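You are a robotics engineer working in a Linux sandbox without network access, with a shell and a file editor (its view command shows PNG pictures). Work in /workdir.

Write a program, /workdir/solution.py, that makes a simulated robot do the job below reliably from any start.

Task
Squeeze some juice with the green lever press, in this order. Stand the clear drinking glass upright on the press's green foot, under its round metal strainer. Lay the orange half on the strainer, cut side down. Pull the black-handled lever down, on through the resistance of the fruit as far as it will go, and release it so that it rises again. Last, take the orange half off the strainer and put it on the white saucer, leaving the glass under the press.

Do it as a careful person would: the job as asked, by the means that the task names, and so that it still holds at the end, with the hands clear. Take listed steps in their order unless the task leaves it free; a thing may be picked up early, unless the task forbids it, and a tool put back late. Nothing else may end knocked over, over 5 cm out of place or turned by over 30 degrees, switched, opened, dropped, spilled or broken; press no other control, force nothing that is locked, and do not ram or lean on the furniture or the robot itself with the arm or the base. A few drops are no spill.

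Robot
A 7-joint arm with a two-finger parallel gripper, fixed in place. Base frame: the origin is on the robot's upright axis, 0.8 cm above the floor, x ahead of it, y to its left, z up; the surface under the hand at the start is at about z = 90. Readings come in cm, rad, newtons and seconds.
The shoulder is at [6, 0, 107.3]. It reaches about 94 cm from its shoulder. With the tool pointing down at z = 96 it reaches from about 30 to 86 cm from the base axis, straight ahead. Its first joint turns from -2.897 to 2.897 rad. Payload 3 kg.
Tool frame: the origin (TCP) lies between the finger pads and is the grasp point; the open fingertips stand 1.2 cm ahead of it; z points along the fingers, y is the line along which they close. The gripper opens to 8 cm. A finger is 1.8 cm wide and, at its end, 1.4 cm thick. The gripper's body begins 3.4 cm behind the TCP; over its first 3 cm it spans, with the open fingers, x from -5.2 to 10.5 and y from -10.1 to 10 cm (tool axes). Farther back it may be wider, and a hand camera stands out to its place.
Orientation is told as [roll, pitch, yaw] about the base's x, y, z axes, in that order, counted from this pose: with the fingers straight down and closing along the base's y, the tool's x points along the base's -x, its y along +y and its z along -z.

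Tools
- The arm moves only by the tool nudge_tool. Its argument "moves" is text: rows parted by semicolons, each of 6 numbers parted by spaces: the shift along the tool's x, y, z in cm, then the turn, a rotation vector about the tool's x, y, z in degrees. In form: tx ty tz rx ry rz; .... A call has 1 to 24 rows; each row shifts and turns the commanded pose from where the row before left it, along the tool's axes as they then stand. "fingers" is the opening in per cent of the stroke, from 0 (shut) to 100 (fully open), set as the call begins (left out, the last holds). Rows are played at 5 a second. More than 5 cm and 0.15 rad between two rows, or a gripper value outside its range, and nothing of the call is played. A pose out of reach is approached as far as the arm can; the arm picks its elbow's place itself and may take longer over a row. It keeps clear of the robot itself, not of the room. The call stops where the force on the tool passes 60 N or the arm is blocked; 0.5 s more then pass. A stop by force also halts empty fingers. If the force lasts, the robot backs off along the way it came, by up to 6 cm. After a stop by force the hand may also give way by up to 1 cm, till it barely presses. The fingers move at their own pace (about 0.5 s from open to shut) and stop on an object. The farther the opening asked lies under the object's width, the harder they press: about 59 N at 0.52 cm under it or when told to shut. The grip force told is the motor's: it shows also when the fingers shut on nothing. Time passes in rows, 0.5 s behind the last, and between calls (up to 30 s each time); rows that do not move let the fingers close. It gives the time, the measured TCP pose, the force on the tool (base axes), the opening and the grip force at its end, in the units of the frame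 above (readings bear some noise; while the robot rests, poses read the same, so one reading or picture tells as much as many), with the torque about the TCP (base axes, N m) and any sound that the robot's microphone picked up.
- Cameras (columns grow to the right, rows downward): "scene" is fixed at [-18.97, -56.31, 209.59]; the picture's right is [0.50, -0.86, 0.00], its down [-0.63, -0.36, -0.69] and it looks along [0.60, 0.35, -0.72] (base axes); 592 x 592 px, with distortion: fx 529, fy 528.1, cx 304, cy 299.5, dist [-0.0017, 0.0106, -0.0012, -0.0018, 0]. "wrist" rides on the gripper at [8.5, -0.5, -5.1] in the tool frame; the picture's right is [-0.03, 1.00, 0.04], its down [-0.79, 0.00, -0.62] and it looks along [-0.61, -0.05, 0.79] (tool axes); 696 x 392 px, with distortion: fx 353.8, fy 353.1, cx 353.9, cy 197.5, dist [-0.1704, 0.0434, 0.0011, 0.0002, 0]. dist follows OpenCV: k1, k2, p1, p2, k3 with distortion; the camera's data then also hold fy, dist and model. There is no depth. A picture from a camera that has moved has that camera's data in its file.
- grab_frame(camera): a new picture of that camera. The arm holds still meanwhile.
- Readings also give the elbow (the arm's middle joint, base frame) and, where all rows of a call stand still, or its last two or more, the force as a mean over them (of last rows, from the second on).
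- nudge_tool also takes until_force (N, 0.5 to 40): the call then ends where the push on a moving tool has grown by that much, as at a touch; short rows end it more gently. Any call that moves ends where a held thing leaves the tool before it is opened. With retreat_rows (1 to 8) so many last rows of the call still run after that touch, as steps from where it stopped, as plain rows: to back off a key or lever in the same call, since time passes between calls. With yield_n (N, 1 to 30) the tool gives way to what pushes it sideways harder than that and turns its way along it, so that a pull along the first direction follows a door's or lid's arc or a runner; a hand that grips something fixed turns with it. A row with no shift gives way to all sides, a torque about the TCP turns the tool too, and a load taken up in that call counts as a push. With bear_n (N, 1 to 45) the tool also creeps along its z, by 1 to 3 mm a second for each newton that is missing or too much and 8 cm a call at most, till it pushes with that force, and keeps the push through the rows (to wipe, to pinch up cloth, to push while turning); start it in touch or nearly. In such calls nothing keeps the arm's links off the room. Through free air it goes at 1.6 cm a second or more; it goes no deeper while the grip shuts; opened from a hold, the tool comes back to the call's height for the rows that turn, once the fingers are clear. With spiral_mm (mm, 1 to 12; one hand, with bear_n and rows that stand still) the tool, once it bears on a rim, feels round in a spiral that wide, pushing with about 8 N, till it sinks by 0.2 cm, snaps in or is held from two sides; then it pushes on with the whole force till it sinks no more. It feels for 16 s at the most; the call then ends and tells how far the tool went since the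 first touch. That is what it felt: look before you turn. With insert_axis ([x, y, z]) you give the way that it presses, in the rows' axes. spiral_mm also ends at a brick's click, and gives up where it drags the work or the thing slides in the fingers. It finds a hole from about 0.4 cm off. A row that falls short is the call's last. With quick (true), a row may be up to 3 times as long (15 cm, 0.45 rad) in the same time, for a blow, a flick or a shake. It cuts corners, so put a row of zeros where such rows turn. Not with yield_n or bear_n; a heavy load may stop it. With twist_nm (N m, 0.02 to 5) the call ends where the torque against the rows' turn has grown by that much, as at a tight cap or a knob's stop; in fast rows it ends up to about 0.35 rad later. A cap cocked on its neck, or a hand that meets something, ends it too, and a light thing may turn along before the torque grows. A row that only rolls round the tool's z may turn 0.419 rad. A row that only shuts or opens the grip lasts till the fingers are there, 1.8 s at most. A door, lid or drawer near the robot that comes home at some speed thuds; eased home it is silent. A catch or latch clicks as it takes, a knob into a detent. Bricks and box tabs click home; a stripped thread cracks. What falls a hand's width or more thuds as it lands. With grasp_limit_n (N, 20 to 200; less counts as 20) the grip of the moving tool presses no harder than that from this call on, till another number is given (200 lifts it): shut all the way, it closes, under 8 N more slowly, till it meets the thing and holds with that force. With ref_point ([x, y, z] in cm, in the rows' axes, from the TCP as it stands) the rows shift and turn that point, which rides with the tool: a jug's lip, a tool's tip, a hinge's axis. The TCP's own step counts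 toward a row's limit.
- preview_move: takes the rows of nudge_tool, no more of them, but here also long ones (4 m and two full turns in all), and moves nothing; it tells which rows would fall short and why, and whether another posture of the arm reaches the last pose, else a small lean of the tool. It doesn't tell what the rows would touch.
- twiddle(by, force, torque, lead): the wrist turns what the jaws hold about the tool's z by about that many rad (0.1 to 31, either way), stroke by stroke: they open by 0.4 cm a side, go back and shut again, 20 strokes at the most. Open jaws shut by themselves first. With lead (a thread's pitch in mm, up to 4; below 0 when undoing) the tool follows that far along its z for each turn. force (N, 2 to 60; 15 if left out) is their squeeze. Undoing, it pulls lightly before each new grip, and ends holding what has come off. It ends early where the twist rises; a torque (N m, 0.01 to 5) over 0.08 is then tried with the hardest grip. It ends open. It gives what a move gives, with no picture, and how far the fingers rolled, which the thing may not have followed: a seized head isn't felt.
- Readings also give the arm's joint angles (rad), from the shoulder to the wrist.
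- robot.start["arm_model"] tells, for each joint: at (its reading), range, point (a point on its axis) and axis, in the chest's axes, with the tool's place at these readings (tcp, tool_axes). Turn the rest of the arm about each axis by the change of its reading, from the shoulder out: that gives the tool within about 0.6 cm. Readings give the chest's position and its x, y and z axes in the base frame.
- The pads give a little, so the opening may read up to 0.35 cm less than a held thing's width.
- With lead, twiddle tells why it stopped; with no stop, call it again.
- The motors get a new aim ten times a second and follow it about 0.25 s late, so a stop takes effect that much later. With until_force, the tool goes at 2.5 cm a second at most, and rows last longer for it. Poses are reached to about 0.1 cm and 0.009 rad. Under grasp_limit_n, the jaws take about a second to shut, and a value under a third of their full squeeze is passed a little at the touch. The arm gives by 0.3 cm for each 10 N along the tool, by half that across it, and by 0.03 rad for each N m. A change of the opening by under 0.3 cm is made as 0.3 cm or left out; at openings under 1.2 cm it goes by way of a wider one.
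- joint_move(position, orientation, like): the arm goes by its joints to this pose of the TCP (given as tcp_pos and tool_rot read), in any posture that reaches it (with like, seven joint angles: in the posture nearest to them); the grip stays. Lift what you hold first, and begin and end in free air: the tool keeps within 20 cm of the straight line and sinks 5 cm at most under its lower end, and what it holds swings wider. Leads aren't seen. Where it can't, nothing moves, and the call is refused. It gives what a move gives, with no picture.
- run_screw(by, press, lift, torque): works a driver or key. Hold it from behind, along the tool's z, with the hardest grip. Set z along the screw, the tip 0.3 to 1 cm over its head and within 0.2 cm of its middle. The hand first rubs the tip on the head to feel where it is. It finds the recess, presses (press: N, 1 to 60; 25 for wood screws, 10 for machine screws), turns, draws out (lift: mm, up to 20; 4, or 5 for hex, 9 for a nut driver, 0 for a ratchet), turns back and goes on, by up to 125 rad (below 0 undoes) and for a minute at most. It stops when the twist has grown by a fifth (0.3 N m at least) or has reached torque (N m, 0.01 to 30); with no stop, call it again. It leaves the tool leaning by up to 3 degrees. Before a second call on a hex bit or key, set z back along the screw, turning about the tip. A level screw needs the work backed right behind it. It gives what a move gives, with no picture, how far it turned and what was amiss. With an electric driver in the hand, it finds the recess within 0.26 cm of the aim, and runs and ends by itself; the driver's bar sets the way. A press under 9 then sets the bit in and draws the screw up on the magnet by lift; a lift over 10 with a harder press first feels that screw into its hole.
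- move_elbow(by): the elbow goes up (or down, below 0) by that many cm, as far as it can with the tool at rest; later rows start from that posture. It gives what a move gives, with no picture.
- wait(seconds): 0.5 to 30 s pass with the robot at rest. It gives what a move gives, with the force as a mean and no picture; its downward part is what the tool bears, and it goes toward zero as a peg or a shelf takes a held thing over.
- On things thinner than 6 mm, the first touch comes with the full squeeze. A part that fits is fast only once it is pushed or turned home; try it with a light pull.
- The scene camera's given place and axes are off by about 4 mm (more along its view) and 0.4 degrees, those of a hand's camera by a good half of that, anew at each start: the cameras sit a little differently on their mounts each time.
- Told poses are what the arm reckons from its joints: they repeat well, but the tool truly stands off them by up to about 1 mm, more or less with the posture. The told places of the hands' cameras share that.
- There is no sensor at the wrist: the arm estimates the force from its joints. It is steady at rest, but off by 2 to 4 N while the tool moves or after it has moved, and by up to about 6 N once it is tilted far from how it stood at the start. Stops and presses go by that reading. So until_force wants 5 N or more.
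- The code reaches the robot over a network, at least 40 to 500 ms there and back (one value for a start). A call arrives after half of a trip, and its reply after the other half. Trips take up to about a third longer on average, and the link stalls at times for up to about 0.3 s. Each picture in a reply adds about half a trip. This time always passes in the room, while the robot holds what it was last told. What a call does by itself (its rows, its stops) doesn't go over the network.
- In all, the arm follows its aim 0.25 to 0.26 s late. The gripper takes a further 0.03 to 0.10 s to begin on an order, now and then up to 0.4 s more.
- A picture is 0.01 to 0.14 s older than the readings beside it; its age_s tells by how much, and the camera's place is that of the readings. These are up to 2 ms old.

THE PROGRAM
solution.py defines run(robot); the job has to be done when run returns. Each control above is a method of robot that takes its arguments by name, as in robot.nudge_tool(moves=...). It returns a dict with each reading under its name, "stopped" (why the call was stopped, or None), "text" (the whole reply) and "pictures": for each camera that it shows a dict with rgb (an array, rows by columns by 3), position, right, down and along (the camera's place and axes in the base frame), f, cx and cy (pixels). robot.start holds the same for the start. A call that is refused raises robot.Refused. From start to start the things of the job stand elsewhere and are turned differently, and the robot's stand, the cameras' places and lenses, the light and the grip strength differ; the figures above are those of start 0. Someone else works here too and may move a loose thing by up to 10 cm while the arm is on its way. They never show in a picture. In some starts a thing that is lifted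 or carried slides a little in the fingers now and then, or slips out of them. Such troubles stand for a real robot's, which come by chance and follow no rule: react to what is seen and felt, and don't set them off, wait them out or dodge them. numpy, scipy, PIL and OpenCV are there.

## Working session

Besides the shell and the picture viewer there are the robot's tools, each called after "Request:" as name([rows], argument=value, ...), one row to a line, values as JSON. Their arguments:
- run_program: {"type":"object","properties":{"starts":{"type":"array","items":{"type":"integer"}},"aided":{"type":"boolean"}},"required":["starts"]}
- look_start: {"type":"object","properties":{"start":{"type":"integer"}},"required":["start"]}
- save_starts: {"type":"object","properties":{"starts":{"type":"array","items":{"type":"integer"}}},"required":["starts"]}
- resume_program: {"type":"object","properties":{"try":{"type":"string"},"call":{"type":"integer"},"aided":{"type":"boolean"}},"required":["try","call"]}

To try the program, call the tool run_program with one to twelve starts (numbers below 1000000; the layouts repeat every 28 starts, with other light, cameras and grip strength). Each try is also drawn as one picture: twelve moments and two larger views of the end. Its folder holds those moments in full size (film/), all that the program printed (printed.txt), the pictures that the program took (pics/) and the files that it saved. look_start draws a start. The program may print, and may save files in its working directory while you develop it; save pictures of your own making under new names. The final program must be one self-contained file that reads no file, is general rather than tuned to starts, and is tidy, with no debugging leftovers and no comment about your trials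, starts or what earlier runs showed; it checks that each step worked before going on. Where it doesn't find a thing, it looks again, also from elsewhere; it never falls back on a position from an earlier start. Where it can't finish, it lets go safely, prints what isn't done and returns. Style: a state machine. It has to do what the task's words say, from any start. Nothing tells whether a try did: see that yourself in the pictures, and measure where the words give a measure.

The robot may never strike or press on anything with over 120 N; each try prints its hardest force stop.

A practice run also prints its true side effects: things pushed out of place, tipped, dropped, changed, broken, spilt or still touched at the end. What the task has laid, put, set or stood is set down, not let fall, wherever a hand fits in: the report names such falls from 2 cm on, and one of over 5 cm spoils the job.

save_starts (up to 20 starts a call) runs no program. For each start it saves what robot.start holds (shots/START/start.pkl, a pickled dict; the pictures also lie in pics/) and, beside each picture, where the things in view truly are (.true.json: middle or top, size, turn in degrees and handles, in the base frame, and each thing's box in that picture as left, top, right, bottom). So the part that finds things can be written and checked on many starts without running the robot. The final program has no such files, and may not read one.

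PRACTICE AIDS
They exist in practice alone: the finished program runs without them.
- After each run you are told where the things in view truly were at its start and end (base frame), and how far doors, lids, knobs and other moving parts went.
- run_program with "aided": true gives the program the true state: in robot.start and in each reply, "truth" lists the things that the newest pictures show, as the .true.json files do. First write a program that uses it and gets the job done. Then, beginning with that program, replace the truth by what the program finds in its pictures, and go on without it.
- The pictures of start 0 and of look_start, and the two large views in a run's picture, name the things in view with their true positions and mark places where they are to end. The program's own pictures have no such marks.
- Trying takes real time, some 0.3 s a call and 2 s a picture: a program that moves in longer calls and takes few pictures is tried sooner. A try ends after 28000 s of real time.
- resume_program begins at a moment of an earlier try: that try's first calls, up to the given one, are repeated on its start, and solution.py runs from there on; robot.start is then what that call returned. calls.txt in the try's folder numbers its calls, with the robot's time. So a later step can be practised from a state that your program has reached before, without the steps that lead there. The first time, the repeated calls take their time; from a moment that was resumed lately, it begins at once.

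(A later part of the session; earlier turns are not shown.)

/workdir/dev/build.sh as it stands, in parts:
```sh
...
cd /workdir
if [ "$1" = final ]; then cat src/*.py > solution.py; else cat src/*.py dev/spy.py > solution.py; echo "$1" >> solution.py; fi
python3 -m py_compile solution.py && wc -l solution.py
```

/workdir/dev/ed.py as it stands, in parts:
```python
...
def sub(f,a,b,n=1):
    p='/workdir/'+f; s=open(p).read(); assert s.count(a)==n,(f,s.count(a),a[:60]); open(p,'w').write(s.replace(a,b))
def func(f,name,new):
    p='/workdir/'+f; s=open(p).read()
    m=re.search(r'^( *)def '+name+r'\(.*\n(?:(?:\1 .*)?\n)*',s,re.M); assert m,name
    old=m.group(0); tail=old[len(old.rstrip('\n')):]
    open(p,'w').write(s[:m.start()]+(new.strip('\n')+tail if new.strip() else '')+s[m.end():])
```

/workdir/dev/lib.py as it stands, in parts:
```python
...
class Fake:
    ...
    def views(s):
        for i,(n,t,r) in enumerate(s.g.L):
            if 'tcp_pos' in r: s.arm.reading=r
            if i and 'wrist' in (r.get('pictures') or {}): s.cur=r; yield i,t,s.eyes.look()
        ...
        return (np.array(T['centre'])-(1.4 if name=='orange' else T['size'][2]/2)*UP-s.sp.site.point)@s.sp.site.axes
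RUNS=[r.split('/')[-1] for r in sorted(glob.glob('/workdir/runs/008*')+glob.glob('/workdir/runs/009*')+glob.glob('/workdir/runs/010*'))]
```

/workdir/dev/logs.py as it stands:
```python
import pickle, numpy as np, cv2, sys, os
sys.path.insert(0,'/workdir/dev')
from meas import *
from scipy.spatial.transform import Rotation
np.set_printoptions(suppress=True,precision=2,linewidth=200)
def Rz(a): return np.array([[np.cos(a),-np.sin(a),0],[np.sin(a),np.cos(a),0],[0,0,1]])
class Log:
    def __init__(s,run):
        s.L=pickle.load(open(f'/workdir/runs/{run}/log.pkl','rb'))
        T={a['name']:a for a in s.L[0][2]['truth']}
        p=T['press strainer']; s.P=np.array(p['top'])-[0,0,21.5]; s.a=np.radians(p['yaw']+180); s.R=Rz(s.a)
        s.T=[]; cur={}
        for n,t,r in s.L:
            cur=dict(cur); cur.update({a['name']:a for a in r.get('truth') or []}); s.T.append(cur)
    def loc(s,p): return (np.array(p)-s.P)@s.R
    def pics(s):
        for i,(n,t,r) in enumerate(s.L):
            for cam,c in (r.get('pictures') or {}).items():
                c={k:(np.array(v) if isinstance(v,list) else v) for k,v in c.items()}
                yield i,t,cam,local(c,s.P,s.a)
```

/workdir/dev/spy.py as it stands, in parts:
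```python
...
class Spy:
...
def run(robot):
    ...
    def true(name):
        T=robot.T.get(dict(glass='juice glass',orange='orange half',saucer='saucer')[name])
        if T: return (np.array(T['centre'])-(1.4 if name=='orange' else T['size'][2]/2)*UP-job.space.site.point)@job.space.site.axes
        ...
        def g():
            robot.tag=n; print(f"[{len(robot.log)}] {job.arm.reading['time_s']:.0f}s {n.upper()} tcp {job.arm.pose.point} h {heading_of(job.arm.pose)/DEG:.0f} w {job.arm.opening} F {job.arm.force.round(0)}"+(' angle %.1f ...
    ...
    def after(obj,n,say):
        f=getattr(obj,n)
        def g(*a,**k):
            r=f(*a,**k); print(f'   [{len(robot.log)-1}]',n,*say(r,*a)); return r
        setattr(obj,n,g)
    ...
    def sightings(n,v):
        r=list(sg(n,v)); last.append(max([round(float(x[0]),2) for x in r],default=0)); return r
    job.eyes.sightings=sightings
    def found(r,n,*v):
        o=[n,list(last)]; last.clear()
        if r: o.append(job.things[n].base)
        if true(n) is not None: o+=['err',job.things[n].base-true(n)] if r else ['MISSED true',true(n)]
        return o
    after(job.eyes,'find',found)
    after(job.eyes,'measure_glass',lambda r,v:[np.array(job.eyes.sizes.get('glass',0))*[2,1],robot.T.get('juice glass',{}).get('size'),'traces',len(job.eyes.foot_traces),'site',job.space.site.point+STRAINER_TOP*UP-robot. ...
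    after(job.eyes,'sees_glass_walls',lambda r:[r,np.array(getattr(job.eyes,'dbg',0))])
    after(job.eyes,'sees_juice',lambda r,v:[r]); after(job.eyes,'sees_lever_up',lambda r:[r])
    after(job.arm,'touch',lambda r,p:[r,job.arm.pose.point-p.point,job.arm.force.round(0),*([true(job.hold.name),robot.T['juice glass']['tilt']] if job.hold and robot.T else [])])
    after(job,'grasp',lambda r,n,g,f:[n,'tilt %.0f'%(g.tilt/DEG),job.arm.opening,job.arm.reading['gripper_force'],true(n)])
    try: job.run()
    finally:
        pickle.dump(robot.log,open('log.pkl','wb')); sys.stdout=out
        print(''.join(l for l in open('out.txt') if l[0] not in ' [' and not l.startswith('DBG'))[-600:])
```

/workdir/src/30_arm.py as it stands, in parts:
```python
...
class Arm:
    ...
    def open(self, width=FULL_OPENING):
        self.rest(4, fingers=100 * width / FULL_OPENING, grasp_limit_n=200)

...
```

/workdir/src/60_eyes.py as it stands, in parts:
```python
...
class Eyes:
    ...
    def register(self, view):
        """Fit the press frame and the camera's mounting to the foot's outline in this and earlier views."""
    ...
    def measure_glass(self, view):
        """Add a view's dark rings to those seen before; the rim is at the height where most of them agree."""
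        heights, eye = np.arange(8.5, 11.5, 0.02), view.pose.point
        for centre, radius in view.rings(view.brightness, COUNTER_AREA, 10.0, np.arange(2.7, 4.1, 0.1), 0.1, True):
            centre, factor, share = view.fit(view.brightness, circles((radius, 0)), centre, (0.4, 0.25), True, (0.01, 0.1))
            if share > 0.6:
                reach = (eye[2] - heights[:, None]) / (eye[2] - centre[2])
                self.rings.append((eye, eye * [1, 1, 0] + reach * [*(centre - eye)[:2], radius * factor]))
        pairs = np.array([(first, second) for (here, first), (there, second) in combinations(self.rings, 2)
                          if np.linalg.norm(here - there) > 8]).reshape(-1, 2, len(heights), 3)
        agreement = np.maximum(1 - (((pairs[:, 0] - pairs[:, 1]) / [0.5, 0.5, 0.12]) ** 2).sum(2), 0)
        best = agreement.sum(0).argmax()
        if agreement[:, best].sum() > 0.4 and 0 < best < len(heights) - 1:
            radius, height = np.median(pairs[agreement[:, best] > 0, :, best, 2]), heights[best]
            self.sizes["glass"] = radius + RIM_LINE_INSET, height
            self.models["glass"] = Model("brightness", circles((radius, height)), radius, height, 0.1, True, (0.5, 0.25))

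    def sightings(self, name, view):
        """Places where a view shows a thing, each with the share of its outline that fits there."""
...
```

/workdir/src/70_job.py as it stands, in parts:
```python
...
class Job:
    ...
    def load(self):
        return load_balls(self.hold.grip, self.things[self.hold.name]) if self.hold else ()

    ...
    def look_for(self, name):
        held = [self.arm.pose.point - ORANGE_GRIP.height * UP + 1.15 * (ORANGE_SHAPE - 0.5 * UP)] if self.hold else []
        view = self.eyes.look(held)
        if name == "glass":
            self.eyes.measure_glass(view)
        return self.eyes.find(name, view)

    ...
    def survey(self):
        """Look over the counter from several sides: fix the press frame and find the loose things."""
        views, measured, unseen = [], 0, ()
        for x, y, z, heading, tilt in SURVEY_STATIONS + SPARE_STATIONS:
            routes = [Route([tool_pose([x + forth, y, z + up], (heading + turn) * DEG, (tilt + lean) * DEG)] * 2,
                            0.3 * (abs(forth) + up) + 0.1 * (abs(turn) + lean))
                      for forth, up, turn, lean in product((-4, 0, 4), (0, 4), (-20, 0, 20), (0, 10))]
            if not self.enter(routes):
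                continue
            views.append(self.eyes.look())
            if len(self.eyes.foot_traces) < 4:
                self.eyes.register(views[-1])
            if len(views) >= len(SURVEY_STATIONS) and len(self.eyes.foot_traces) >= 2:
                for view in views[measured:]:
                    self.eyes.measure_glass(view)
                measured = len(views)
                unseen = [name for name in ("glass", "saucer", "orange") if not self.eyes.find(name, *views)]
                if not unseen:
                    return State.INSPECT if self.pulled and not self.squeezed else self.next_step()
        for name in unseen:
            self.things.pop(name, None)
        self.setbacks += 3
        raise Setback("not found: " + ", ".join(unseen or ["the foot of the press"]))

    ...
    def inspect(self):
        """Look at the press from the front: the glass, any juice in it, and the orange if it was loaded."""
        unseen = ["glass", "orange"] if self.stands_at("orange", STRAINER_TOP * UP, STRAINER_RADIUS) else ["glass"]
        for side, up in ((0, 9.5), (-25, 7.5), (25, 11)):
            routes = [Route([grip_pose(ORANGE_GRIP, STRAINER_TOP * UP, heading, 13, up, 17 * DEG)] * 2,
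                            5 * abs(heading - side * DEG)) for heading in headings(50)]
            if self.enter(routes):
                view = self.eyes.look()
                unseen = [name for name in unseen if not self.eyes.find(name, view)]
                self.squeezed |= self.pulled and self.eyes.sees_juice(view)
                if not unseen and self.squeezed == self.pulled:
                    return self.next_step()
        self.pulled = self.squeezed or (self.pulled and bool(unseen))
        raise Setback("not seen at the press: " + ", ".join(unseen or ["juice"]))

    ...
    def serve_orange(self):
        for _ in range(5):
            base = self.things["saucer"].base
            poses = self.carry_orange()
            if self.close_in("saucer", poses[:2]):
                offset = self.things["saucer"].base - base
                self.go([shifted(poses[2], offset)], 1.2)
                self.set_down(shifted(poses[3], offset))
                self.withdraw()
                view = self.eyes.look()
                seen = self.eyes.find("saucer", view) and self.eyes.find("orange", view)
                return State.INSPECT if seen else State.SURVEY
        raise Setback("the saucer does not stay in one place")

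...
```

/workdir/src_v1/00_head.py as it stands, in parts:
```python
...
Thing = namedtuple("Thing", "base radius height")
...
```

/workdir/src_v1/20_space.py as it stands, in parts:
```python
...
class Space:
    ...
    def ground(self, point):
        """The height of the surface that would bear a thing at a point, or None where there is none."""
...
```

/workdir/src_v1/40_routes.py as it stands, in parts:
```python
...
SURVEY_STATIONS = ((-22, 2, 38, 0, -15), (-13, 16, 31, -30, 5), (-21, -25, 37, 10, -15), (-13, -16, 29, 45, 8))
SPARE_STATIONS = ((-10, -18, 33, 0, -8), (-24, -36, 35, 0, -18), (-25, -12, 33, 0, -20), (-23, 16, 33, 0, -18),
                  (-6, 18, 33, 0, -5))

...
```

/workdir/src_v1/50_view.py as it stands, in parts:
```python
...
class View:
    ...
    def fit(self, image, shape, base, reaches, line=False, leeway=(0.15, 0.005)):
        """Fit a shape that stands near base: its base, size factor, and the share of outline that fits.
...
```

View /workdir/v/a.png

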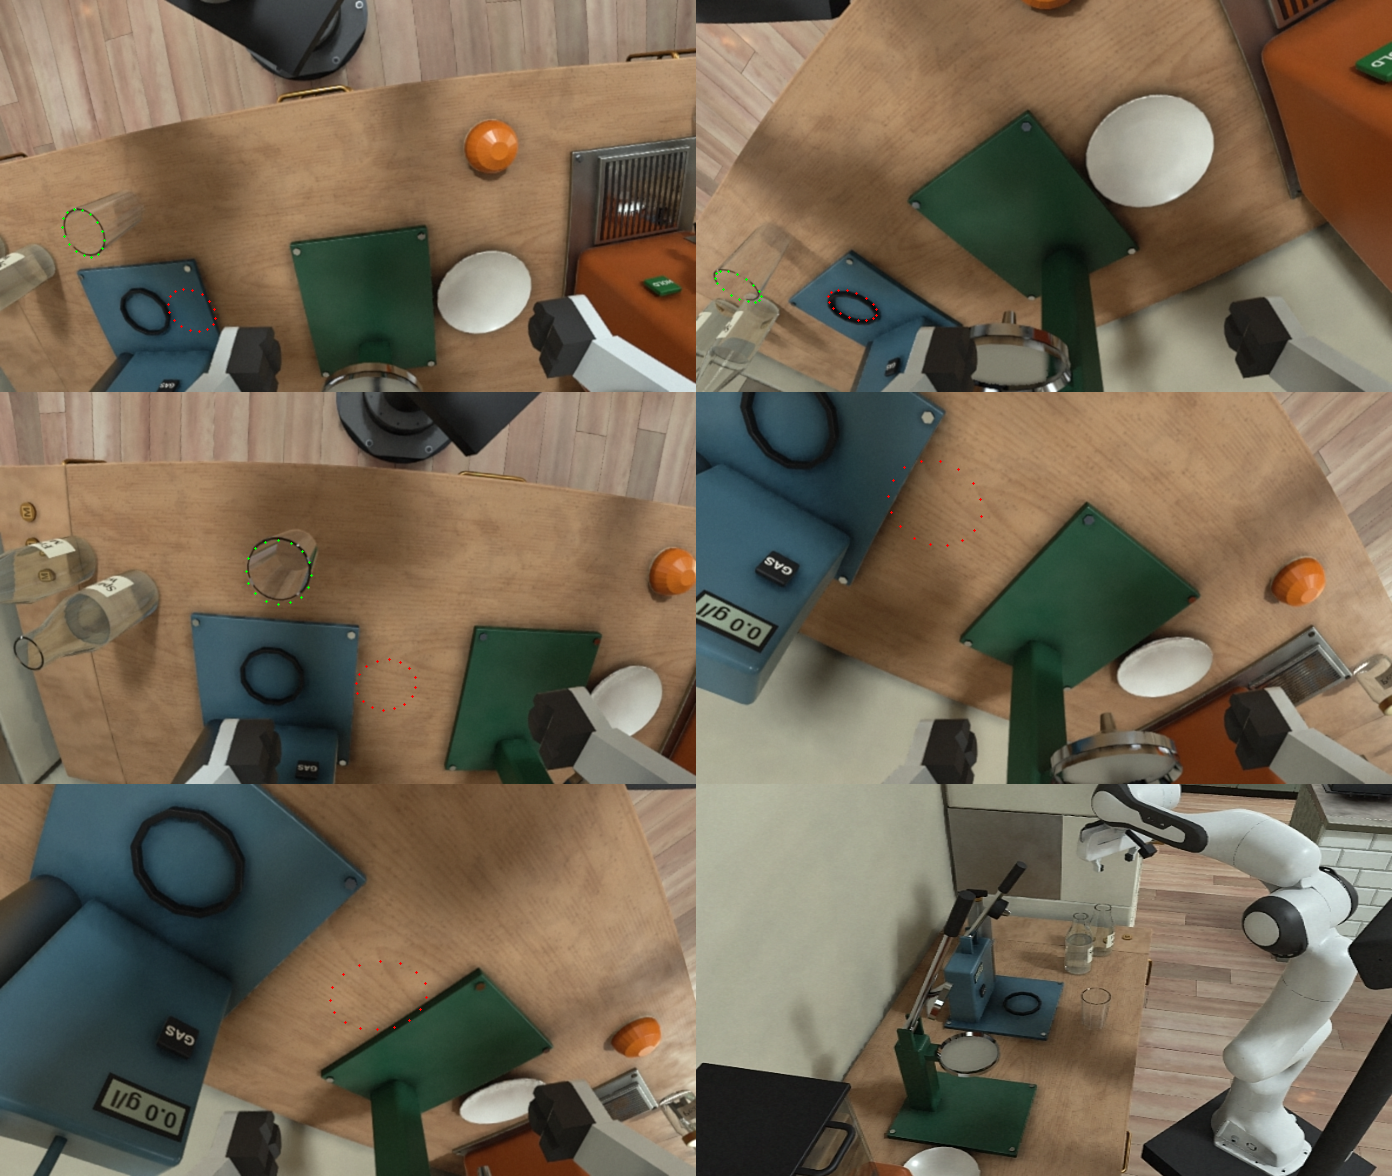

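```bash
cd /workdir && cat src/10_kin.py src/20_space.py src/30_arm.py
```

```text
# ---------------------------------------------------------------- kinematics

def turn_about(axis, angle):
    """Rotation matrices about the x (0), y (1) or z (2) axis."""
    angle = np.asarray(angle, float)
    i, j = (axis + 1) % 3, (axis + 2) % 3
    m = np.zeros(angle.shape + (3, 3))
    m[..., axis, axis] = 1
    m[..., i, i] = m[..., j, j] = np.cos(angle)
    m[..., j, i] = np.sin(angle)
    m[..., i, j] = -np.sin(angle)
    return m


def wrap(angle):
    return (angle + np.pi) % (2 * np.pi) - np.pi


def link_frames(q):
    """Origins (n, 7, 3) and axes (n, 7, 3, 3) of the links; the last is the tool."""
    q = np.atleast_2d(q)
    axes = [turn_about(2, q[:, 0])]
    for joint in range(1, 7):
        axes.append(axes[-1] @ turn_about(2 - joint % 2, q[:, joint]))
    shoulder = np.broadcast_to(SHOULDER, (len(q), 3))
    elbow = shoulder + axes[2] @ UPPER_ARM
    wrist = elbow + axes[3] @ FOREARM
    tcp = wrist + axes[5] @ WRIST_TO_TCP
    return np.stack([shoulder] * 3 + [elbow, wrist, wrist, tcp], 1), np.stack(axes, 1)


def postures(point, axes, q7):
    """Joint angles (4, n, 7) that reach a base-frame pose for given last joints; NaN where none."""
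    link6 = axes @ turn_about(2, -q7)
    v = np.einsum("nji,j->ni", link6, SHOULDER - point) + WRIST_TO_TCP
    a, b = np.linalg.norm(UPPER_ARM), np.linalg.norm(FOREARM)
    found = []
    with np.errstate(invalid="ignore", divide="ignore"):
        q4 = (np.arccos(((v * v).sum(1) - a * a - b * b) / (2 * a * b))
              + np.arcsin(UPPER_ARM[0] / a) - np.arcsin(FOREARM[0] / b))
        u = -(turn_about(1, -q4) @ UPPER_ARM + FOREARM)
        for side in (1, -1):
            across = side * np.sqrt(u[:, 0] ** 2 - v[:, 1] ** 2)
            q6 = np.arctan2(across, u[:, 2]) - np.arctan2(v[:, 0], v[:, 2])
            q5 = np.arctan2(0, u[:, 0]) - np.arctan2(v[:, 1], across)
            m = link6 @ turn_about(1, -q6) @ turn_about(2, -q5) @ turn_about(1, -q4)
            for lean in (1, -1):
                q1 = np.arctan2(lean * m[:, 1, 2], lean * m[:, 0, 2])
                q2 = lean * np.arccos(np.clip(m[:, 2, 2], -1, 1))
                q3 = np.arctan2(lean * m[:, 2, 1], -lean * m[:, 2, 0])
                found.append(np.stack([q1, q2, q3, q4, wrap(q5), wrap(q6), q7], 1))
    return np.array(found)


def tool_pose(point, heading, tilt):
    """The tool with its fingers closing level, tilted from straight down towards a heading."""
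    return Pose(np.asarray(point, float), turn_about(2, heading) @ turn_about(1, -tilt) @ TOOL_DOWN)


def ahead(heading):
    return np.array([np.cos(heading), np.sin(heading), 0.0])


def shifted(pose, shift):
    return Pose(pose.point + shift, pose.axes)


def compose(frame, pose):
    """A pose given in a frame, told in that frame's parent."""
    return Pose(frame.point + pose.point @ frame.axes.T, frame.axes @ pose.axes)


def relative(frame, pose):
    """A pose given in a frame's parent, told in that frame."""
    return Pose((pose.point - frame.point) @ frame.axes, frame.axes.T @ pose.axes)


def between(start, end, step, turn_step):
    """Evenly spaced poses after start up to end; both may hold a batch of poses."""
    shift = end.point - start.point
    turn = Rotation.from_matrix(np.swapaxes(start.axes, -1, -2) @ end.axes).as_rotvec()
    count = int(np.ceil(max(np.linalg.norm(shift, axis=-1).max() / step,
                            np.linalg.norm(turn, axis=-1).max() / turn_step, 1)))
    return [Pose(start.point + shift * part, start.axes @ Rotation.from_rotvec(turn * part).as_matrix())
            for part in np.arange(1, count + 1) / count]


def follow(q, target):
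    """Postures after the least joint motion to nearby base-frame poses, and their misses."""
    for _ in range(3):
        origins, axes = link_frames(q)
        turn = Rotation.from_matrix(target.axes @ np.swapaxes(axes[:, 6], 1, 2)).as_rotvec()
        error = np.hstack([target.point - origins[:, 6], 30 * turn])
        hinges = np.stack([axes[:, joint, :, 2 - joint % 2] for joint in range(7)], 1)
        rates = np.concatenate([np.cross(hinges, origins[:, 6:] - origins), 30 * hinges], 2)
        weights = np.linalg.solve(np.swapaxes(rates, 1, 2) @ rates + np.eye(6), error[..., None])
        q = q + (rates @ weights)[..., 0]
    return q, np.linalg.norm(error, axis=1)


# ---------------------------------------------------------------- free space and planning

def ball_row(link, start, end, count, radius):
    return [(link, *centre, radius) for centre in np.linspace(start, end, count)]


# Balls (link, x, y, z, radius) that cover the robot; those of the arm include a margin.
ARM_BALLS = np.array(
    ball_row(2, (0, 0, 12), (3, 0, 26), 3, 7.5) + ball_row(3, (0, -4.5, 0), (0, 4.5, 0), 2, 8.5)
    + ball_row(4, (0, 0, -32), (0, 0, -22), 3, 7.5))
HAND_BALLS = np.array(
    ball_row(4, (0, 4, -18), (0, 4, -18), 1, 6.2) + ball_row(4, (0, 7.5, -13), (0, 8.5, -5), 3, 4.7)
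    + ball_row(4, (0, 0, 0), (0, 7.5, 0), 3, 6.3) + ball_row(5, (-4.4, 0, -1), (-4.4, 0, -1), 1, 6.2)
    + ball_row(6, (0, 0, -17), (0, 0, -25), 3, 5.4) + ball_row(6, (0, 0, -11), (0, 0, -14), 2, 4.5)
    + ball_row(6, (-1.8, -7, -12), (1.8, -7, -12), 2, 2.6)
    + ball_row(6, (0, -7.4, -8.6), (0, 7.4, -8.6), 5, 3.1)
    + ball_row(6, (0, -8, -5.3), (0, 8, -5.3), 7, 2.4)
    + ball_row(6, (-4.2, -0.6, -4.5), (-4.2, 0.6, -4.5), 2, 1.2)
    + ball_row(6, (-4.2, -0.6, -6.5), (-4.2, 0.6, -6.5), 2, 1.2)
    + ball_row(6, (4.5, 0, -8), (7, 0, -7), 2, 1.0)
    + ball_row(6, (0, -5.4, -2.2), (0, 5.4, -2.2), 2, 1.4)
    + ball_row(6, (0, -4.7, 0.3), (0, 4.7, 0.3), 2, 1.0))

# Rods (start, end, radius) of the robot's own column and camera mast, in the base frame.
OWN_COLUMN = [((3, 0, 70), (3, 0, 80), 11.0), ((6, 0, 80), (6, 0, 107), 7.5)]
OWN_MAST = [((-16, 18, 70), (-16, 18, 150), 3.5), ((-12, 13, 155), (-12, 24, 155), 9.0)]

# Boxes (x range, y range, z range) of the press, and keep-out zones of the counter's fittings.
FIXED_BOXES = np.array([
    [(FOOT_FRONT, FOOT_BACK), (-FOOT_SIDE, FOOT_SIDE), (-9, FOOT_TOP)],
    [(7.8, 13.5), (-2.7, 2.7), (0, 29.5)],  # column
    [(-31.5, 40), (-150, 150), (-90, 0)],  # counter
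    [(-36, 40), (-150, 150), (-90, -5)],  # drawers
    [(28, 60), (-150, 150), (0, 150)],  # wall
    [(-45, 40), (-150, -92), (-90, 150)],  # cabinet
    [(-20, 21), (31.2, 57), (-9, 3)],  # nut mill: tray
    [(-5.2, 21), (33.2, 56), (0, 37)],  # body
    [(-4.5, 19), (34.5, 54), (0, 57)],  # hopper
    [(-15.5, 0), (38, 50), (11, 31)],  # nozzle
    [(-31, 30), (48, 150), (0, 12)],  # jars
    [(-18, 30), (60, 150), (0, 66)],  # tanks
    [(-31, 30), (85, 150), (0, 28)],  # bottles
    [(-10.5, 16), (-51.5, -26), (-9, 2.2)],  # carbonator: foot
    [(5.5, 16), (-51.5, -27.5), (0, 23)],  # body
    [(6.5, 16), (-51.5, -34.5), (0, 35)],  # gas bottle
    [(-27, -8), (-85, -55), (0, 22)],  # bottles
], float)
# Joint moves also keep out of the layer in which loose things may stand.
TRAVEL_BOXES = np.vstack([FIXED_BOXES, [[(-31.5, 40), (-150, 150), (0, 10)]]])
FIXED_RODS = [((11.2, -38, 24), (-2.2, -38, 47), 2.5), ((3, -38, 32), (5, -38, 34), 4.5)]
STRAINER_DISCS = [Thing(low * UP, radius, STRAINER_TOP - low) for low, radius in
                  ((15.7, 0.8), (17.8, 2.0), (18.5, 3.2), (19.2, 4.4), (20.0, 5.8))]


def lever_point(angle, radius):
    """The point of the lever's axis at a radius, with the lever pulled down by an angle."""
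    slope = LEVER_TRAVEL - angle
    return PIVOT + np.multiply.outer(radius, [-np.cos(slope), 0.0, np.sin(slope)])


RAISED_LEVER = [(PIVOT, lever_point(0, HANDLE_END - 0.5), 1.6),
                ((2.7, -1.6, 39.2), (2.7, 1.6, 39.2), 1.6), ((3.8, -3, 36.4), (3.8, 3, 36.4), 1.6),
                ((4.9, -1.6, 33.4), (4.9, 1.6, 33.4), 1.6)]


def rod_distance(points, start, end, radius):
    start = np.asarray(start, np.float32)
    span = np.asarray(end, np.float32) - start
    offset = points - start
    part = np.clip((offset * span).sum(-1) / (span * span).sum(-1), 0, 1)
    return np.linalg.norm(offset - part[..., None] * span, axis=-1) - radius


def outside_distance(*overhangs):
    """Signed distance to a solid, from how far a point overhangs it along square directions."""
    outer = np.sqrt(sum(np.maximum(overhang, 0) ** 2 for overhang in overhangs))
    return outer + np.minimum(np.maximum.reduce(overhangs), 0)


# Poses of the tool to pass in straight lines, and the posture q to begin them in.
Route = namedtuple("Route", "poses cost detail q", defaults=(0.0, None, None))


class Space:
    """What stands around the robot, and ways through it."""

    def __init__(self, limits, camera_mount):
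        self.site = Pose(np.zeros(3), np.eye(3))
        self.limits = np.asarray(limits)
        self.things = {}
        camera = (6, *(camera_mount.point - 1.25 * camera_mount.axes[:, 2]), 1.9)
        self.balls = np.vstack([ARM_BALLS, HAND_BALLS, camera])
        self.random = np.random.default_rng(0)

    def ground(self, point):
        """The height of the surface that would bear a thing at a point, or None where there is none."""
        x, y, z = point
        if z > STRAINER_TOP - 1:
            return STRAINER_TOP if np.hypot(x, y) < STRAINER_RADIUS else None
        if FOOT_FRONT - 1.3 < x < FOOT_BACK + 1.3 and abs(y) < FOOT_SIDE + 1.3:
            return FOOT_TOP
        if ((FIXED_BOXES[..., 0] < [x, y, 1]) & (FIXED_BOXES[..., 1] > [x, y, 1])).all(1).any():
            return None
        return 0.0

    def ball_gaps(self, q, touching=(), load=(), boxes=FIXED_BOXES):
        """The gap round each ball at each posture, with load (balls in the tool frame) in the hand."""
        balls = np.vstack([self.balls] + [(6, *ball) for ball in load])
        origins, axes = link_frames(q)
        centres = np.concatenate(
            [origins[:, link, None] + balls[balls[:, 0] == link, 1:4] @ np.swapaxes(axes[:, link], 1, 2)
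             for link in range(2, 7)], 1).astype(np.float32)
        local = ((centres - self.site.point) @ self.site.axes).astype(np.float32)
        x, y, z = np.ascontiguousarray(np.moveaxis(local, -1, 0))
        gaps = [outside_distance(*(abs(v - float(low + high) / 2) - float(high - low) / 2
                                   for v, (low, high) in zip((x, y, z), box))) for box in boxes]
        discs = STRAINER_DISCS + [Thing(thing.base, thing.radius + 0.5, thing.height + 0.2)
                                  for name, thing in self.things.items() if name not in touching]
        gaps += [outside_distance(np.hypot(x - base[0], y - base[1]) - radius,
                                  abs(z - base[2] - height / 2) - height / 2)
                 for base, radius, height in discs]
        gaps += [rod_distance(local, *rod)
                 for rod in FIXED_RODS + ([] if "lever" in touching else RAISED_LEVER)]
        gaps += [rod_distance(centres, *rod) for rod in OWN_MAST]
        room = np.minimum.reduce(gaps)

        shoulder, side, upper = origins[:, :1], axes[:, 1, None, :, 1], axes[:, 2, None, :, 2]
        own = OWN_COLUMN + [(shoulder - 6.5 * side, shoulder + 6.5 * side, 7.0),
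                            (shoulder, shoulder + 18 * upper, 6.5)]
        hand = slice(len(ARM_BALLS) + 1, None)
        for rod in own:
            room[:, hand] = np.minimum(room[:, hand], rod_distance(centres[:, hand], *rod))
        return room - balls[:, 4]

    def clearance(self, q, touching=(), load=(), boxes=FIXED_BOXES):
        return self.ball_gaps(q, touching, load, boxes).min(1)

    def way_out(self, q, pose, doubt):
        """The straight shift that best frees the arm, if the room may stand off by doubt."""
        ways = np.array([way for way in product((-2, -1, 0, 1), (-2, -1, 0, 1, 2), (0, 1, 2)) if any(way)], float)
        ways /= np.linalg.norm(ways, axis=1, keepdims=True)
        errors = doubt * np.vstack([np.zeros(3), np.eye(3), -np.eye(3)])
        q = np.tile(q, (len(ways) * len(errors), 1))
        crowding, trouble = [], 0
        for length in np.arange(0, 15.1, 1.5):
            points = (pose.point + length * ways[:, None] + errors).reshape(-1, 3)
            q, miss = follow(q, compose(self.site, Pose(points, pose.axes)))
            crowding.append(np.log(np.exp(-self.ball_gaps(q) / 1.5).sum(1)).reshape(len(ways), -1))
            trouble += ((miss > 0.5) | (self.slack(q) < 0.03)).reshape(len(ways), -1).mean(1)
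        change = np.array(crowding[1:]) - crowding[0]
        return 15 * ways[(np.exp(change).mean((0, 2)) + trouble).argmin()]

    def slack(self, q):
        """How far each posture is from a joint's end, a stretched elbow or a folded wrist."""
        ends = np.minimum(q - self.limits[:, 0], self.limits[:, 1] - q).min(-1)
        return np.minimum.reduce([ends, q[..., 3] - 0.6, 2.4 - q[..., 5]])

    def strain(self, q, gap):
        """A cost that grows near obstacles and joint ends."""
        return 3 / (np.maximum(gap, 0) + 0.5) + 0.15 / (np.maximum(self.slack(q), 0) + 0.02)

    def entries(self, routes, near, weight=0.3):
        """Each route in several well spread postures, at a cost that grows with the way from a posture."""
        found = []
        for route in routes:
            q = postures(*compose(self.site, route.poses[0]), np.arange(*self.limits[6], 0.03)).reshape(-1, 7)
            q = q[np.isfinite(q).all(1)]
            q = q[(self.slack(q) > 0.1) & (abs(q[:, 2]) < 2.2) & (abs(q[:, 1]) < 1.55)]
            while len(q):
                ways = np.linalg.norm(q - near, axis=1)
                found.append(route._replace(cost=route.cost + weight * ways.min(), q=q[ways.argmin()]))
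                q = q[np.linalg.norm(q - found[-1].q, axis=1) > 0.5]
        return found

    def passable(self, routes, touching=(), load=(), loaded=slice(0), room=-np.inf):
        """The routes that begin with so much room and that the arm can follow, the best first.

        The things named in touching are no obstacles, and the load is in the hand on the loaded legs.
        """
        if not routes:
            return []
        points = np.array([[pose.point for pose in route.poses] for route in routes])
        axes = np.array([[pose.axes for pose in route.poses] for route in routes])
        cost, q = np.array([route.cost for route in routes], float), np.array([route.q for route in routes])
        alive = np.flatnonzero(self.clearance(q) > room)
        legs = range(points.shape[1] - 1)
        for leg in legs:
            members, worst = alive, np.zeros(len(routes))
            for pose in between(*(Pose(points[members, end], axes[members, end]) for end in (leg, leg + 1)), 2.5, 0.15):
                rows = np.searchsorted(members, alive)
                moved, miss = follow(q[alive], compose(self.site, Pose(pose.point[rows], pose.axes[rows])))
                gap = self.clearance(moved, touching, load if leg in legs[loaded] else ())
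                motion = np.linalg.norm(moved - q[alive], axis=1)
                cost[alive] += 0.3 * motion
                worst[alive] = np.maximum(worst[alive], self.strain(moved, gap))
                q[alive] = moved
                alive = alive[(gap > 0) & (miss < 0.1) & (motion < 0.5) & (self.slack(moved) > 0.06)]
                if not len(alive):
                    return []
            cost += 2 * worst / len(legs)
        return [routes[index] for index in alive[cost[alive].argsort()]]

    def joint_path(self, start, goal, load=()):
        """A short chain of postures from start to goal with free straight joint moves, or None."""
        ends = np.array([start, goal])
        end_gaps = self.clearance(ends, (), load, TRAVEL_BOXES) - 0.3

        def free(q):
            wanted = (end_gaps + widening * np.linalg.norm(q[:, None] - ends, axis=2)).min(1)
            hangs = link_frames(q)[1][:, 6, 2, 2] < (-0.75 if load else 1)
            return hangs & (self.clearance(q, (), load, TRAVEL_BOXES) > np.minimum(wanted, 3.5))

        for widening, spread in product((3.0, 0.8), (0.4, 0.8, 1.2)):
            parts = np.clip(self.random.uniform(-0.2, 1.2, (300, 1)), 0, 1)
            nodes = start + parts * (goal - start) + self.random.normal(0, np.linspace(0.05, spread, 300), (7, 300)).T
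            nodes = np.vstack([ends, nodes[free(nodes) & (self.slack(nodes) > 0.15)]])
            lengths = np.linalg.norm(nodes[:, None] - nodes, axis=2)
            tested = np.zeros(lengths.shape, bool)
            for _ in range(250):
                onward = dijkstra(lengths ** 1.1, indices=1, return_predecessors=True)[1]
                if onward[0] < 0:
                    break
                chain = [0]
                while chain[-1] != 1:
                    chain.append(onward[chain[-1]])
                for a, b in zip(chain, chain[1:]):
                    if not tested[a, b]:
                        tested[a, b] = True
                        if not free(np.linspace(nodes[a], nodes[b], int(lengths[a, b] / 0.05) + 2)).all():
                            lengths[a, b] = lengths[b, a] = np.inf
                if np.isfinite(lengths[chain[:-1], chain[1:]]).all():
                    return nodes[chain]
        return None


# ---------------------------------------------------------------- the arm

def reading_pose(reading):
    return Pose(np.array(reading["tcp_pos"], float),
                Rotation.from_euler("xyz", reading["tool_rot"]).as_matrix() @ TOOL_DOWN)


def picture_pose(picture):
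    axes = np.column_stack([picture["right"], picture["down"], picture["along"]])
    return Pose(np.array(picture["position"], float), Rotation.from_matrix(axes).as_matrix())


class Arm:
    """The robot's controls, in the press frame."""

    def __init__(self, robot, space):
        self.robot, self.space = robot, space
        self.reading = robot.start
        self.aim = reading_pose(robot.start)

    @property
    def q(self):
        return np.array(self.reading["joint angles"])

    @property
    def pose(self):
        return relative(self.space.site, reading_pose(self.reading))

    @property
    def aimed_pose(self):
        return relative(self.space.site, self.aim)

    @property
    def force(self):
        return np.array(self.reading["ft_force"]) @ self.space.site.axes

    @property
    def opening(self):
        return self.reading["gripper_width"]

    def glide(self, poses, step=3.0, **options):
        """Move through poses in straight lines; return why the arm stopped early, or None."""
        rows, last = [], self.aim
        for pose in poses:
            for target in between(last, compose(self.space.site, pose), step, min(0.1, 0.05 * step)):
                move = relative(last, target)
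                row = [*move.point, *Rotation.from_matrix(move.axes).as_rotvec(degrees=True)]
                rows.append(" ".join(f"{value:.4f}" for value in row))
                last = target
        for first in range(0, len(rows), 24):
            self.reading = self.robot.nudge_tool(moves="; ".join(rows[first:first + 24]), **options)
            if self.reading["stopped"]:
                self.aim = reading_pose(self.reading)
                return self.reading["stopped"]
        self.aim = last
        return None

    def move(self, poses, step=3.0, **options):
        """Like glide, where a stop is a setback."""
        stopped = self.glide(poses, step, **options)
        if stopped:
            raise Setback(stopped)

    def creep(self, poses):
        """Move slowly where things are near; meeting one is a setback."""
        self.move(poses, 1.5, until_force=11)

    def touch(self, pose):
        """Move very slowly towards a pose till something is met; tell whether it was."""
        self.rest()
        stopped = self.glide([pose], 0.25, until_force=6)
        return bool(stopped) and "force" in stopped

    def rest(self, rows=3, **options):
        self.reading = self.robot.nudge_tool(moves="; ".join(["0 0 0 0 0 0"] * rows), **options)
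        if self.reading["stopped"]:
            self.aim = reading_pose(self.reading)

    def grip(self, force):
        self.rest(7, fingers=0, grasp_limit_n=force)

    def open(self, width=FULL_OPENING):
        self.rest(4, fingers=100 * width / FULL_OPENING, grasp_limit_n=200)

    def travel(self, goal, load=()):
        """Go to a posture by the joints, round whatever is in the way."""
        if abs(goal - self.q).max() < 0.03:
            return
        path = self.space.joint_path(self.q, goal, load)
        if path is None:
            raise Setback("no free way for the arm")
        for start, end in zip(path, path[1:]):
            stops = np.linspace(start, end, int(abs(end - start).max() / 0.6) + 2)
            for last, q in zip(stops, stops[1:]):
                origins, axes = link_frames(np.linspace(last, q, 5)[1:])
                way = [Pose(*frame) for frame in zip(origins[:, 6], axes[:, 6])]
                try:
                    self.reading = self.robot.joint_move(
                        position=way[-1].point.tolist(), like=q.tolist(),
                        orientation=Rotation.from_matrix(way[-1].axes @ TOOL_DOWN).as_euler("xyz").tolist())
                except self.robot.Refused:
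                    self.move([relative(self.space.site, pose) for pose in way])
                self.aim = reading_pose(self.reading) if self.reading["stopped"] else way[-1]
                if self.reading["stopped"]:
                    raise Setback(self.reading["stopped"])
```

```bash
cd /workdir && cat dev/ed.py && cat dev/mock.py | head -90; python3 - <<'E'
import json,glob
import collections
c=collections.Counter()
for f in sorted(glob.glob('/workdir/shots/*/pics/*scene*.true.json')):
    for t in (lambda j: j if isinstance(j,list) else j.get('things',j))(json.load(open(f))):
        if t['name'] in('orange half',): c[(t['name'],t.get('tilt'),tuple(t['size']))]+=1
print(c)
E
```

```text
import re
def sub(f,a,b,n=1):
    p='/workdir/'+f; s=open(p).read(); assert s.count(a)==n,(f,s.count(a),a[:60]); open(p,'w').write(s.replace(a,b))
def func(f,name,new):
    p='/workdir/'+f; s=open(p).read()
    m=re.search(r'^( *)def '+name+r'\(.*\n(?:(?:\1 .*)?\n)*',s,re.M); assert m,name
    old=m.group(0); tail=old[len(old.rstrip('\n')):]
    open(p,'w').write(s[:m.start()]+(new.strip('\n')+tail if new.strip() else '')+s[m.end():])
"""kinematic mock: python3 dev/mock.py first last [move prob] [v]"""
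import sys,io,contextlib; sys.path.insert(0,'/workdir/dev')
import os; os.environ['OMP_NUM_THREADS']=os.environ['OPENBLAS_NUM_THREADS']='1'
from lib import *
class Mock:
    class Refused(Exception): pass
    def __init__(s,seed,pm):
        s.rng=r=np.random.default_rng(seed); n=seed%40
        T,P,a=meas.truth(n); s.start=st=pickle.load(open(f'/workdir/shots/{n}/start.pkl','rb'))
        loc=lambda p:((np.array(p)-P)@turn_about(2,a))*[1,1,0]
        g=T['juice glass']; s.T=dict(glass=Thing(loc(g['centre']),g['size'][0]/2,g['size'][2]),orange=Thing(loc(T['orange half']['centre']),3.6,3.55),saucer=Thing(loc(T['saucer']['centre']),7.5,1.9))
        if seed>=40:
            P=P+r.normal(0,1,3)*[1,1,0]; P[2]=r.uniform(89,91); a+=r.normal(0,1)*DEG
            s.T['glass']=s.T['glass']._replace(radius=r.uniform(3.2,3.88),height=r.uniform(9.3,10.7))
        s.site=Pose(P,turn_about(2,a)); s.q=np.array(st['joint angles']); s.w=8.0; s.gf=0; s.t=0; s.held=None; s.lever=False
        s.aim=s.fk(); s.mount=relative(reading_pose(st),picture_pose(st['pictures']['wrist']))
        s.start=dict(st,**s.read()); s.pm=pm; s.moved=set(); s.notes=[]
    def fk(s): o,a=link_frames(s.q); return Pose(o[0,6],a[0,6])
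    def read(s,stop=None):
        p=s.fk(); F=np.zeros(3)
        if s.lever: F=UP*np.interp(lever_angle(relative(s.site,p))/DEG,[0,60,66],[5,25,57])
        return {'tcp_pos':p.point,'tool_rot':Rotation.from_matrix(p.axes@TOOL_DOWN).as_euler('xyz'),'ft_force':F,'gripper_width':s.w,'gripper_force':s.gf,'joint angles':s.q.copy(),'stopped':stop,'time_s':s.t}
    def coworker(s):
        p=relative(s.site,s.fk()).point
        for n,t in s.T.items():
            if n not in s.moved and n!=s.held and np.linalg.norm(p-t.base)<22:
                s.moved.add(n)
                if s.rng.random()<s.pm:
                    for _ in range(30):
                        b=t.base+s.rng.uniform(4,10)*ahead(s.rng.uniform(0,7))
                        B=np.array([[(-10.5,15.5),(-10,10)],[(-19.5,21),(31.7,57)],[(-10,16),(-51.5,-26.5)],[(28,60),(-99,99)],[(-99,-31),(-99,99)],[(-31,30),(48,150)],[(-27,-8),(-85,-55)]])
                        d=np.linalg.norm(np.maximum(np.maximum(B[...,0]-b[:2],b[:2]-B[...,1]),0),axis=1).min()
                        if d>t.radius+0.5 and all(np.linalg.norm(o.base-b)>o.radius+t.radius+1 for m,o in s.T.items() if m!=n):
                            s.T[n]=t._replace(base=b); s.notes.append(f'{n}->{b[:2].round(0)}'); break
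    def nudge_tool(s,moves,fingers=None,until_force=None,**k):
        rows=np.array([r.split() for r in moves.split(';')],float); stop=None
        p=relative(s.site,s.fk())
        if fingers==0:
            n=min(('glass','orange'),key=lambda n:np.linalg.norm(s.T[n].base+s.T[n].height*.7*UP-p.point))
            if np.hypot(*(s.T[n].base-p.point)[:2])<2: s.held=n; s.off=(s.T[n].base-p.point)@p.axes; s.w=6.3; s.gf=20
            else: s.w=0
        elif fingers is not None:
            s.w=fingers*.08; s.gf=0; s.lever=s.w<2
            if s.held:
                b=p.point+p.axes@s.off; b[2]=s.sp.ground(b) or 0; s.T[s.held]=s.T[s.held]._replace(base=b); s.held=None
        if until_force==6: rows=rows[:max(len(rows)-(4 if s.held else 6),0)]; stop='force'
        for r in rows:
            new=compose(s.aim,Pose(r[:3],Rotation.from_rotvec(r[3:],degrees=True).as_matrix()))
            for t in between(s.aim,new,1,0.05): s.q=np.clip(follow(s.q[None],t)[0][0],*s.sp.limits.T)
            s.aim=new; s.t+=max(0.2,np.linalg.norm(r[:3])/2.5 if until_force else 0)
            if np.linalg.norm(s.fk().point-new.point)>0.3: s.notes.append('SHORT '+s.state)
            s.watch()
        s.t+=0.8; s.coworker(); return s.read(stop)
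    def watch(s):
        keep=s.sp.things; s.sp.things={n:t._replace(radius=t.radius-.9,height=t.height-(1.5 if n=='saucer' else .4)) for n,t in s.T.items() if n!=s.held}
        p=relative(s.site,s.fk()).point
        near=[n for n,t in s.T.items() if n!='saucer' and np.hypot(*(t.base-p)[:2])<6]
        g=s.sp.ball_gaps(s.q,near+['lever']*('LEVER' in s.state or s.lever))[0]; s.sp.things=keep
        if g.min()<-0.3 and s.state!='FIND_PRESS': s.notes.append(f'HIT {s.state} ball{g.argmin()}')
    def joint_move(s,position,orientation,like):
        if s.held: s.notes.append('JOINTCARRY')
        for q in np.linspace(s.q,like,6)[1:]: s.q=q; s.watch()
        s.q=s.q+s.rng.normal(0,0.04,7); s.aim=reading_pose(dict(tcp_pos=position,tool_rot=orientation))
        for _ in range(3): s.q=follow(s.q[None],s.aim)[0][0]
        s.t+=1.3; return s.read()
    def grab_frame(s,camera):
        c=compose(s.fk(),s.mount); p=dict(s.start['pictures']['wrist'],position=c.point,right=c.axes[:,0],down=c.axes[:,1],along=c.axes[:,2]); return dict(s.read(),pictures={'wrist':p})
def trial(seed,pm,verbose=False):
    m=Mock(seed,pm); job=Job(m); m.sp=job.space; e=job.eyes; m.state=''; cpu={}
    lib_=sys.modules['lib']; lib_.find_press=lambda v:m.site
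    def register(v): e.foot_traces.append(0); return True
    def mg(v): e.sizes['glass']=m.T['glass'][1:]; e.models['glass']=1
    def sightings(n,v):
        t=m.T[n]; ring=t.base+circles((t.radius,t.height if n!='orange' else 1.2)); ray=ring.mean(0)-v.pose.point
        if v.shows(ring).mean()>0.5 and -ray[2]>0.38*np.linalg.norm(ray): yield 0.9,t.base+m.rng.normal(0,0.05,3)*[1,1,0]
    e.register=register; e.measure_glass=mg; e.sightings=sightings; e.sees_glass_walls=lambda *a:True; e.sees_juice=lambda v:True; e.sees_lever_up=lambda *a:True
    for st in State:
        n=st.name.lower()
        if hasattr(job,n):
            def g(f=getattr(job,n),st=st):
                m.state=st.name; t=time.process_time()
                if verbose: print(f' {m.t:.0f}',st.name,job.arm.pose.point,round(heading_of(job.arm.pose)/DEG),m.q)
                try: return f()
                finally: cpu[st.name]=cpu.get(st.name,0)+time.process_time()-t
            setattr(job,n,g)
    out=io.StringIO(); T0={n:t.base[:2].round(0) for n,t in m.T.items()}
    with contextlib.redirect_stdout(sys.stdout if verbose else out): job.run()
    L=out.getvalue().splitlines(); notes=list(dict.fromkeys(m.notes))
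    bad=len(L)>1 or any(n[0] in 'HSJ' for n in notes)
    if bad or verbose: print(seed,'FAIL' if L and L[-1][0]=='N' else 'ok',f'{m.t:.0f}s cpu {sum(cpu.values()):.0f}',*T0.values(),notes,{l[:70]:L.count(l) for l in L[:-1]},flush=True)Traceback (most recent call last):
  File "<stdin>", line 6, in <module>
KeyError: 'size'
```

```bash
cd /workdir && cat > /tmp/e.py <<'E'
import sys; sys.path.insert(0,'/workdir/dev')
from ed import *
f='src/60_eyes.py'
sub(f,'''            if share > 0.6:
                reach = (eye[2] - heights[:, None]) / (eye[2] - centre[2])
''','''            ground = self.space.ground(centre)
            if share > 0.6 and ground is not None:
                reach = (eye[2] - ground - heights[:, None]) / (eye[2] - centre[2])
''')
func(f,'find','''
    def find(self, name, views):
        """Note the place of a thing on which several views agree best; tell whether there is one."""
        seen = [list(self.sightings(name, view)) for view in views] if name in self.models else []

        def support(sighting):
            shares = [max((share for share, base in each if np.linalg.norm(base - sighting[1]) < 1.5), default=0.5)
                      for each in seen]
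            return sum(shares) - 0.5 * len(seen), sighting[0]

        best = max((sighting for each in seen for sighting in each), key=support, default=None)
        # Any dark ring can pass for the rim of the glass in one view, so that takes a second one.
        if not best or support(best)[0] < (0.55 if name == "glass" else 0.25):
            return False
        self.space.things[name] = Thing(best[1], *self.sizes[name])
        return True

    def track(self, name, view):
        """Note where a view shows a thing now; the farther from its last place, the better it has to fit."""
        thing = self.space.things[name]
        score, base = max(((share - 0.08 * np.sqrt(np.linalg.norm(base - thing.base)), base)
                           for share, base in self.sightings(name, view)), key=lambda pair: pair[0], default=(0, None))
        if score > 0.5:
            self.space.things[name] = Thing(base, *self.sizes[name])
        return score > 0.5
''')
f='src/70_job.py'
sub(f,'return self.eyes.find(name, view)','return self.eyes.track(name, view)')
sub(f,'self.eyes.find(name, *views)','self.eyes.find(name, views)')
sub(f,'if not self.eyes.find(name, view)]','if not self.eyes.track(name, view)]')
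sub(f,'self.eyes.find("saucer", view) and self.eyes.find("orange", view)','self.eyes.track("saucer", view) and self.eyes.track("orange", view)')
sub('src/40_routes.py','''SPARE_STATIONS = ((-10, -18, 33, 0, -8), (-24, -36, 35, 0, -18), (-25, -12, 33, 0, -20), (-23, 16, 33, 0, -18),
                  (-6, 18, 33, 0, -5))''','''SPARE_STATIONS = ((-10, -18, 33, 0, -8), (-24, -36, 35, 0, -18), (-25, -12, 33, 0, -20), (-13, 0, 33, 0, 12),
                  (-23, 16, 33, 0, -18), (-6, 18, 33, 0, -5))''')
sub('dev/spy.py',"    after(job.eyes,'find',found)\n","    after(job.eyes,'find',found); after(job.eyes,'track',found)\n")
E
python3 /tmp/e.py; cat dev/digest.py; python3 - <<'E'
import json,glob
import collections
c=collections.Counter()
for f in sorted(glob.glob('/workdir/shots/*/pics/*scene*.true.json')):
    for t in (lambda j: j if isinstance(j,list) else j.get('things',j))(json.load(open(f))):
        if t['name'] in('orange half',): c[tuple(t.keys()),t.get('tilt')]+=1; last=t
print(c,last)
E
```

```text
import sys,re
for run in sys.argv[1:]:
    L=open(run+'/out.txt').read().splitlines(); o=[]; st=''; pos={}
    for k,l in enumerate(L):
        m=re.match(r'\[\d+\] \d+s (\w+)',l)
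        if m:
            st=m[1]
            if st=='RELEASE_LEVER': o.append('pull'+l[l.index(' F '):])
            continue
        m=re.search(r'\[(\d+)\] find (\w+) \[(.*?)\] *(\[.*?\])?',l)
        if m:
            sh=max(map(float,m[3].split(','))) if m[3] else 0
            e=re.search(r'err \[(.*?)\]',l); e=max(abs(float(x)) for x in e[1].split()[:2]) if e else 0
            p=[float(x) for x in m[4][1:-1].split()] if m[4] else None
            mv=p and m[2] in pos and max(abs(a-b) for a,b in zip(p,pos[m[2]]))>0.8
            if sh<0.7 or e>0.6 or mv: o.append(f'{st}[{m[1]}] {m[2]} sh {sh} e {e}'+(f' moved {pos[m[2]]}->{p}' if mv else ''))
            if p: pos[m[2]]=p
        elif 'grasp' in l: pos.pop(l.split()[2],None)
        elif 'STOP' in l and 'touch True' not in ''.join(L[k+1:k+3]): o.append(st+l[:95])
        elif 'False' in l or 'REFUSED' in l or ('SOUND' in l and st!='PULL_LEVER') or (l[0] not in ' [' and not l.startswith('Done')): o.append(st+' '+l.strip()[:110])
    print(run.split('/')[-1],' | '.join(o))
Counter({(('name', 'centre', 'corners', 'top_z', 'box'), None): 40}) {'name': 'orange half', 'centre': [44.1, 29.5, 90.7], 'corners': [[43.7, 25.9, 89.4], [47.7, 29.1, 89.4], [44.6, 33.1, 89.4], [40.5, 30.0, 89.4]], 'top_z': 92.9, 'box': [250, 510, 287, 549]}
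```

```bash
cd /workdir && sed -i 's/\\\] find (\\w+)/\\] (?:find|track) (\\w+)/' dev/digest.py && grep -n "find" dev/digest.py; cat > dev/t2.py <<'E'
import os; os.environ['OMP_NUM_THREADS']=os.environ['OPENBLAS_NUM_THREADS']='1'
from lib import *
cv2.setNumThreads(1)
runs=[r.split('/')[-1] for p in sys.argv[2:] for r in sorted(glob.glob('/workdir/runs/'+p+'*'))][int(sys.argv[1])::2]
for run in runs:
    f=Fake(run); vs=[]; out=[]; n=0
    for i,t,v in f.views():
        if t!='survey': vs=[]; continue
        vs.append(v)
        if len(f.eyes.foot_traces)<4: f.eyes.register(v)
        if len(vs)==4:
            n+=1
            for w in vs: f.eyes.measure_glass(w)
            for name in ('glass','saucer','orange'):
                ok=f.eyes.find(name,vs)
                e=np.abs(f.sp.things[name].base-f.true(i,name))[:2].max() if ok else 99
                if e>0.7: out.append((i,name,round(e,1)))
            h=f.eyes.sizes.get('glass',(0,0))[1]-f.g.T[i]['juice glass']['size'][2]
            if abs(h)>0.4: out.append((i,'h',round(h,2)))
    print(run,n,*out,end=' ; ',flush=True)
E
cd dev; (python3 t2.py 0 014 015 016 > /tmp/o0 & python3 t2.py 1 014 015 016 > /tmp/o1; wait); cat /tmp/o0 /tmp/o1
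```

```text
10:        m=re.search(r'\[(\d+)\] (?:find|track) (\w+) \[(.*?)\] *(\[.*?\])?',l)
014_start0 1 ; 014_start16 1 ; 014_start24 1 ; 014_start5 1 ; 015_start1 1 ; 015_start17 1 ; 015_start20 1 ; 015_start26 1 ; 015_start3 2 (21, 'glass', 99) (21, 'h', -10.4) (69, 'glass', 99) (69, 'h', -10.4) ; 016_start10 2 (88, 'orange', 99) ; 016_start29 2 ; 016_start31 8 ; 014_start13 1 ; 014_start21 1 ; 014_start25 1 ; 014_start7 1 ; 015_start14 1 ; 015_start19 1 ; 015_start23 1 ; 015_start27 1 ; 015_start4 1 ; 016_start28 2 (94, 'orange', 99) ; 016_start30 2 (189, 'orange', np.float64(1.0)) ; 016_start32 4 (256, 'orange', 99) (289, 'orange', 99) (415, 'orange', 99) ; 
```

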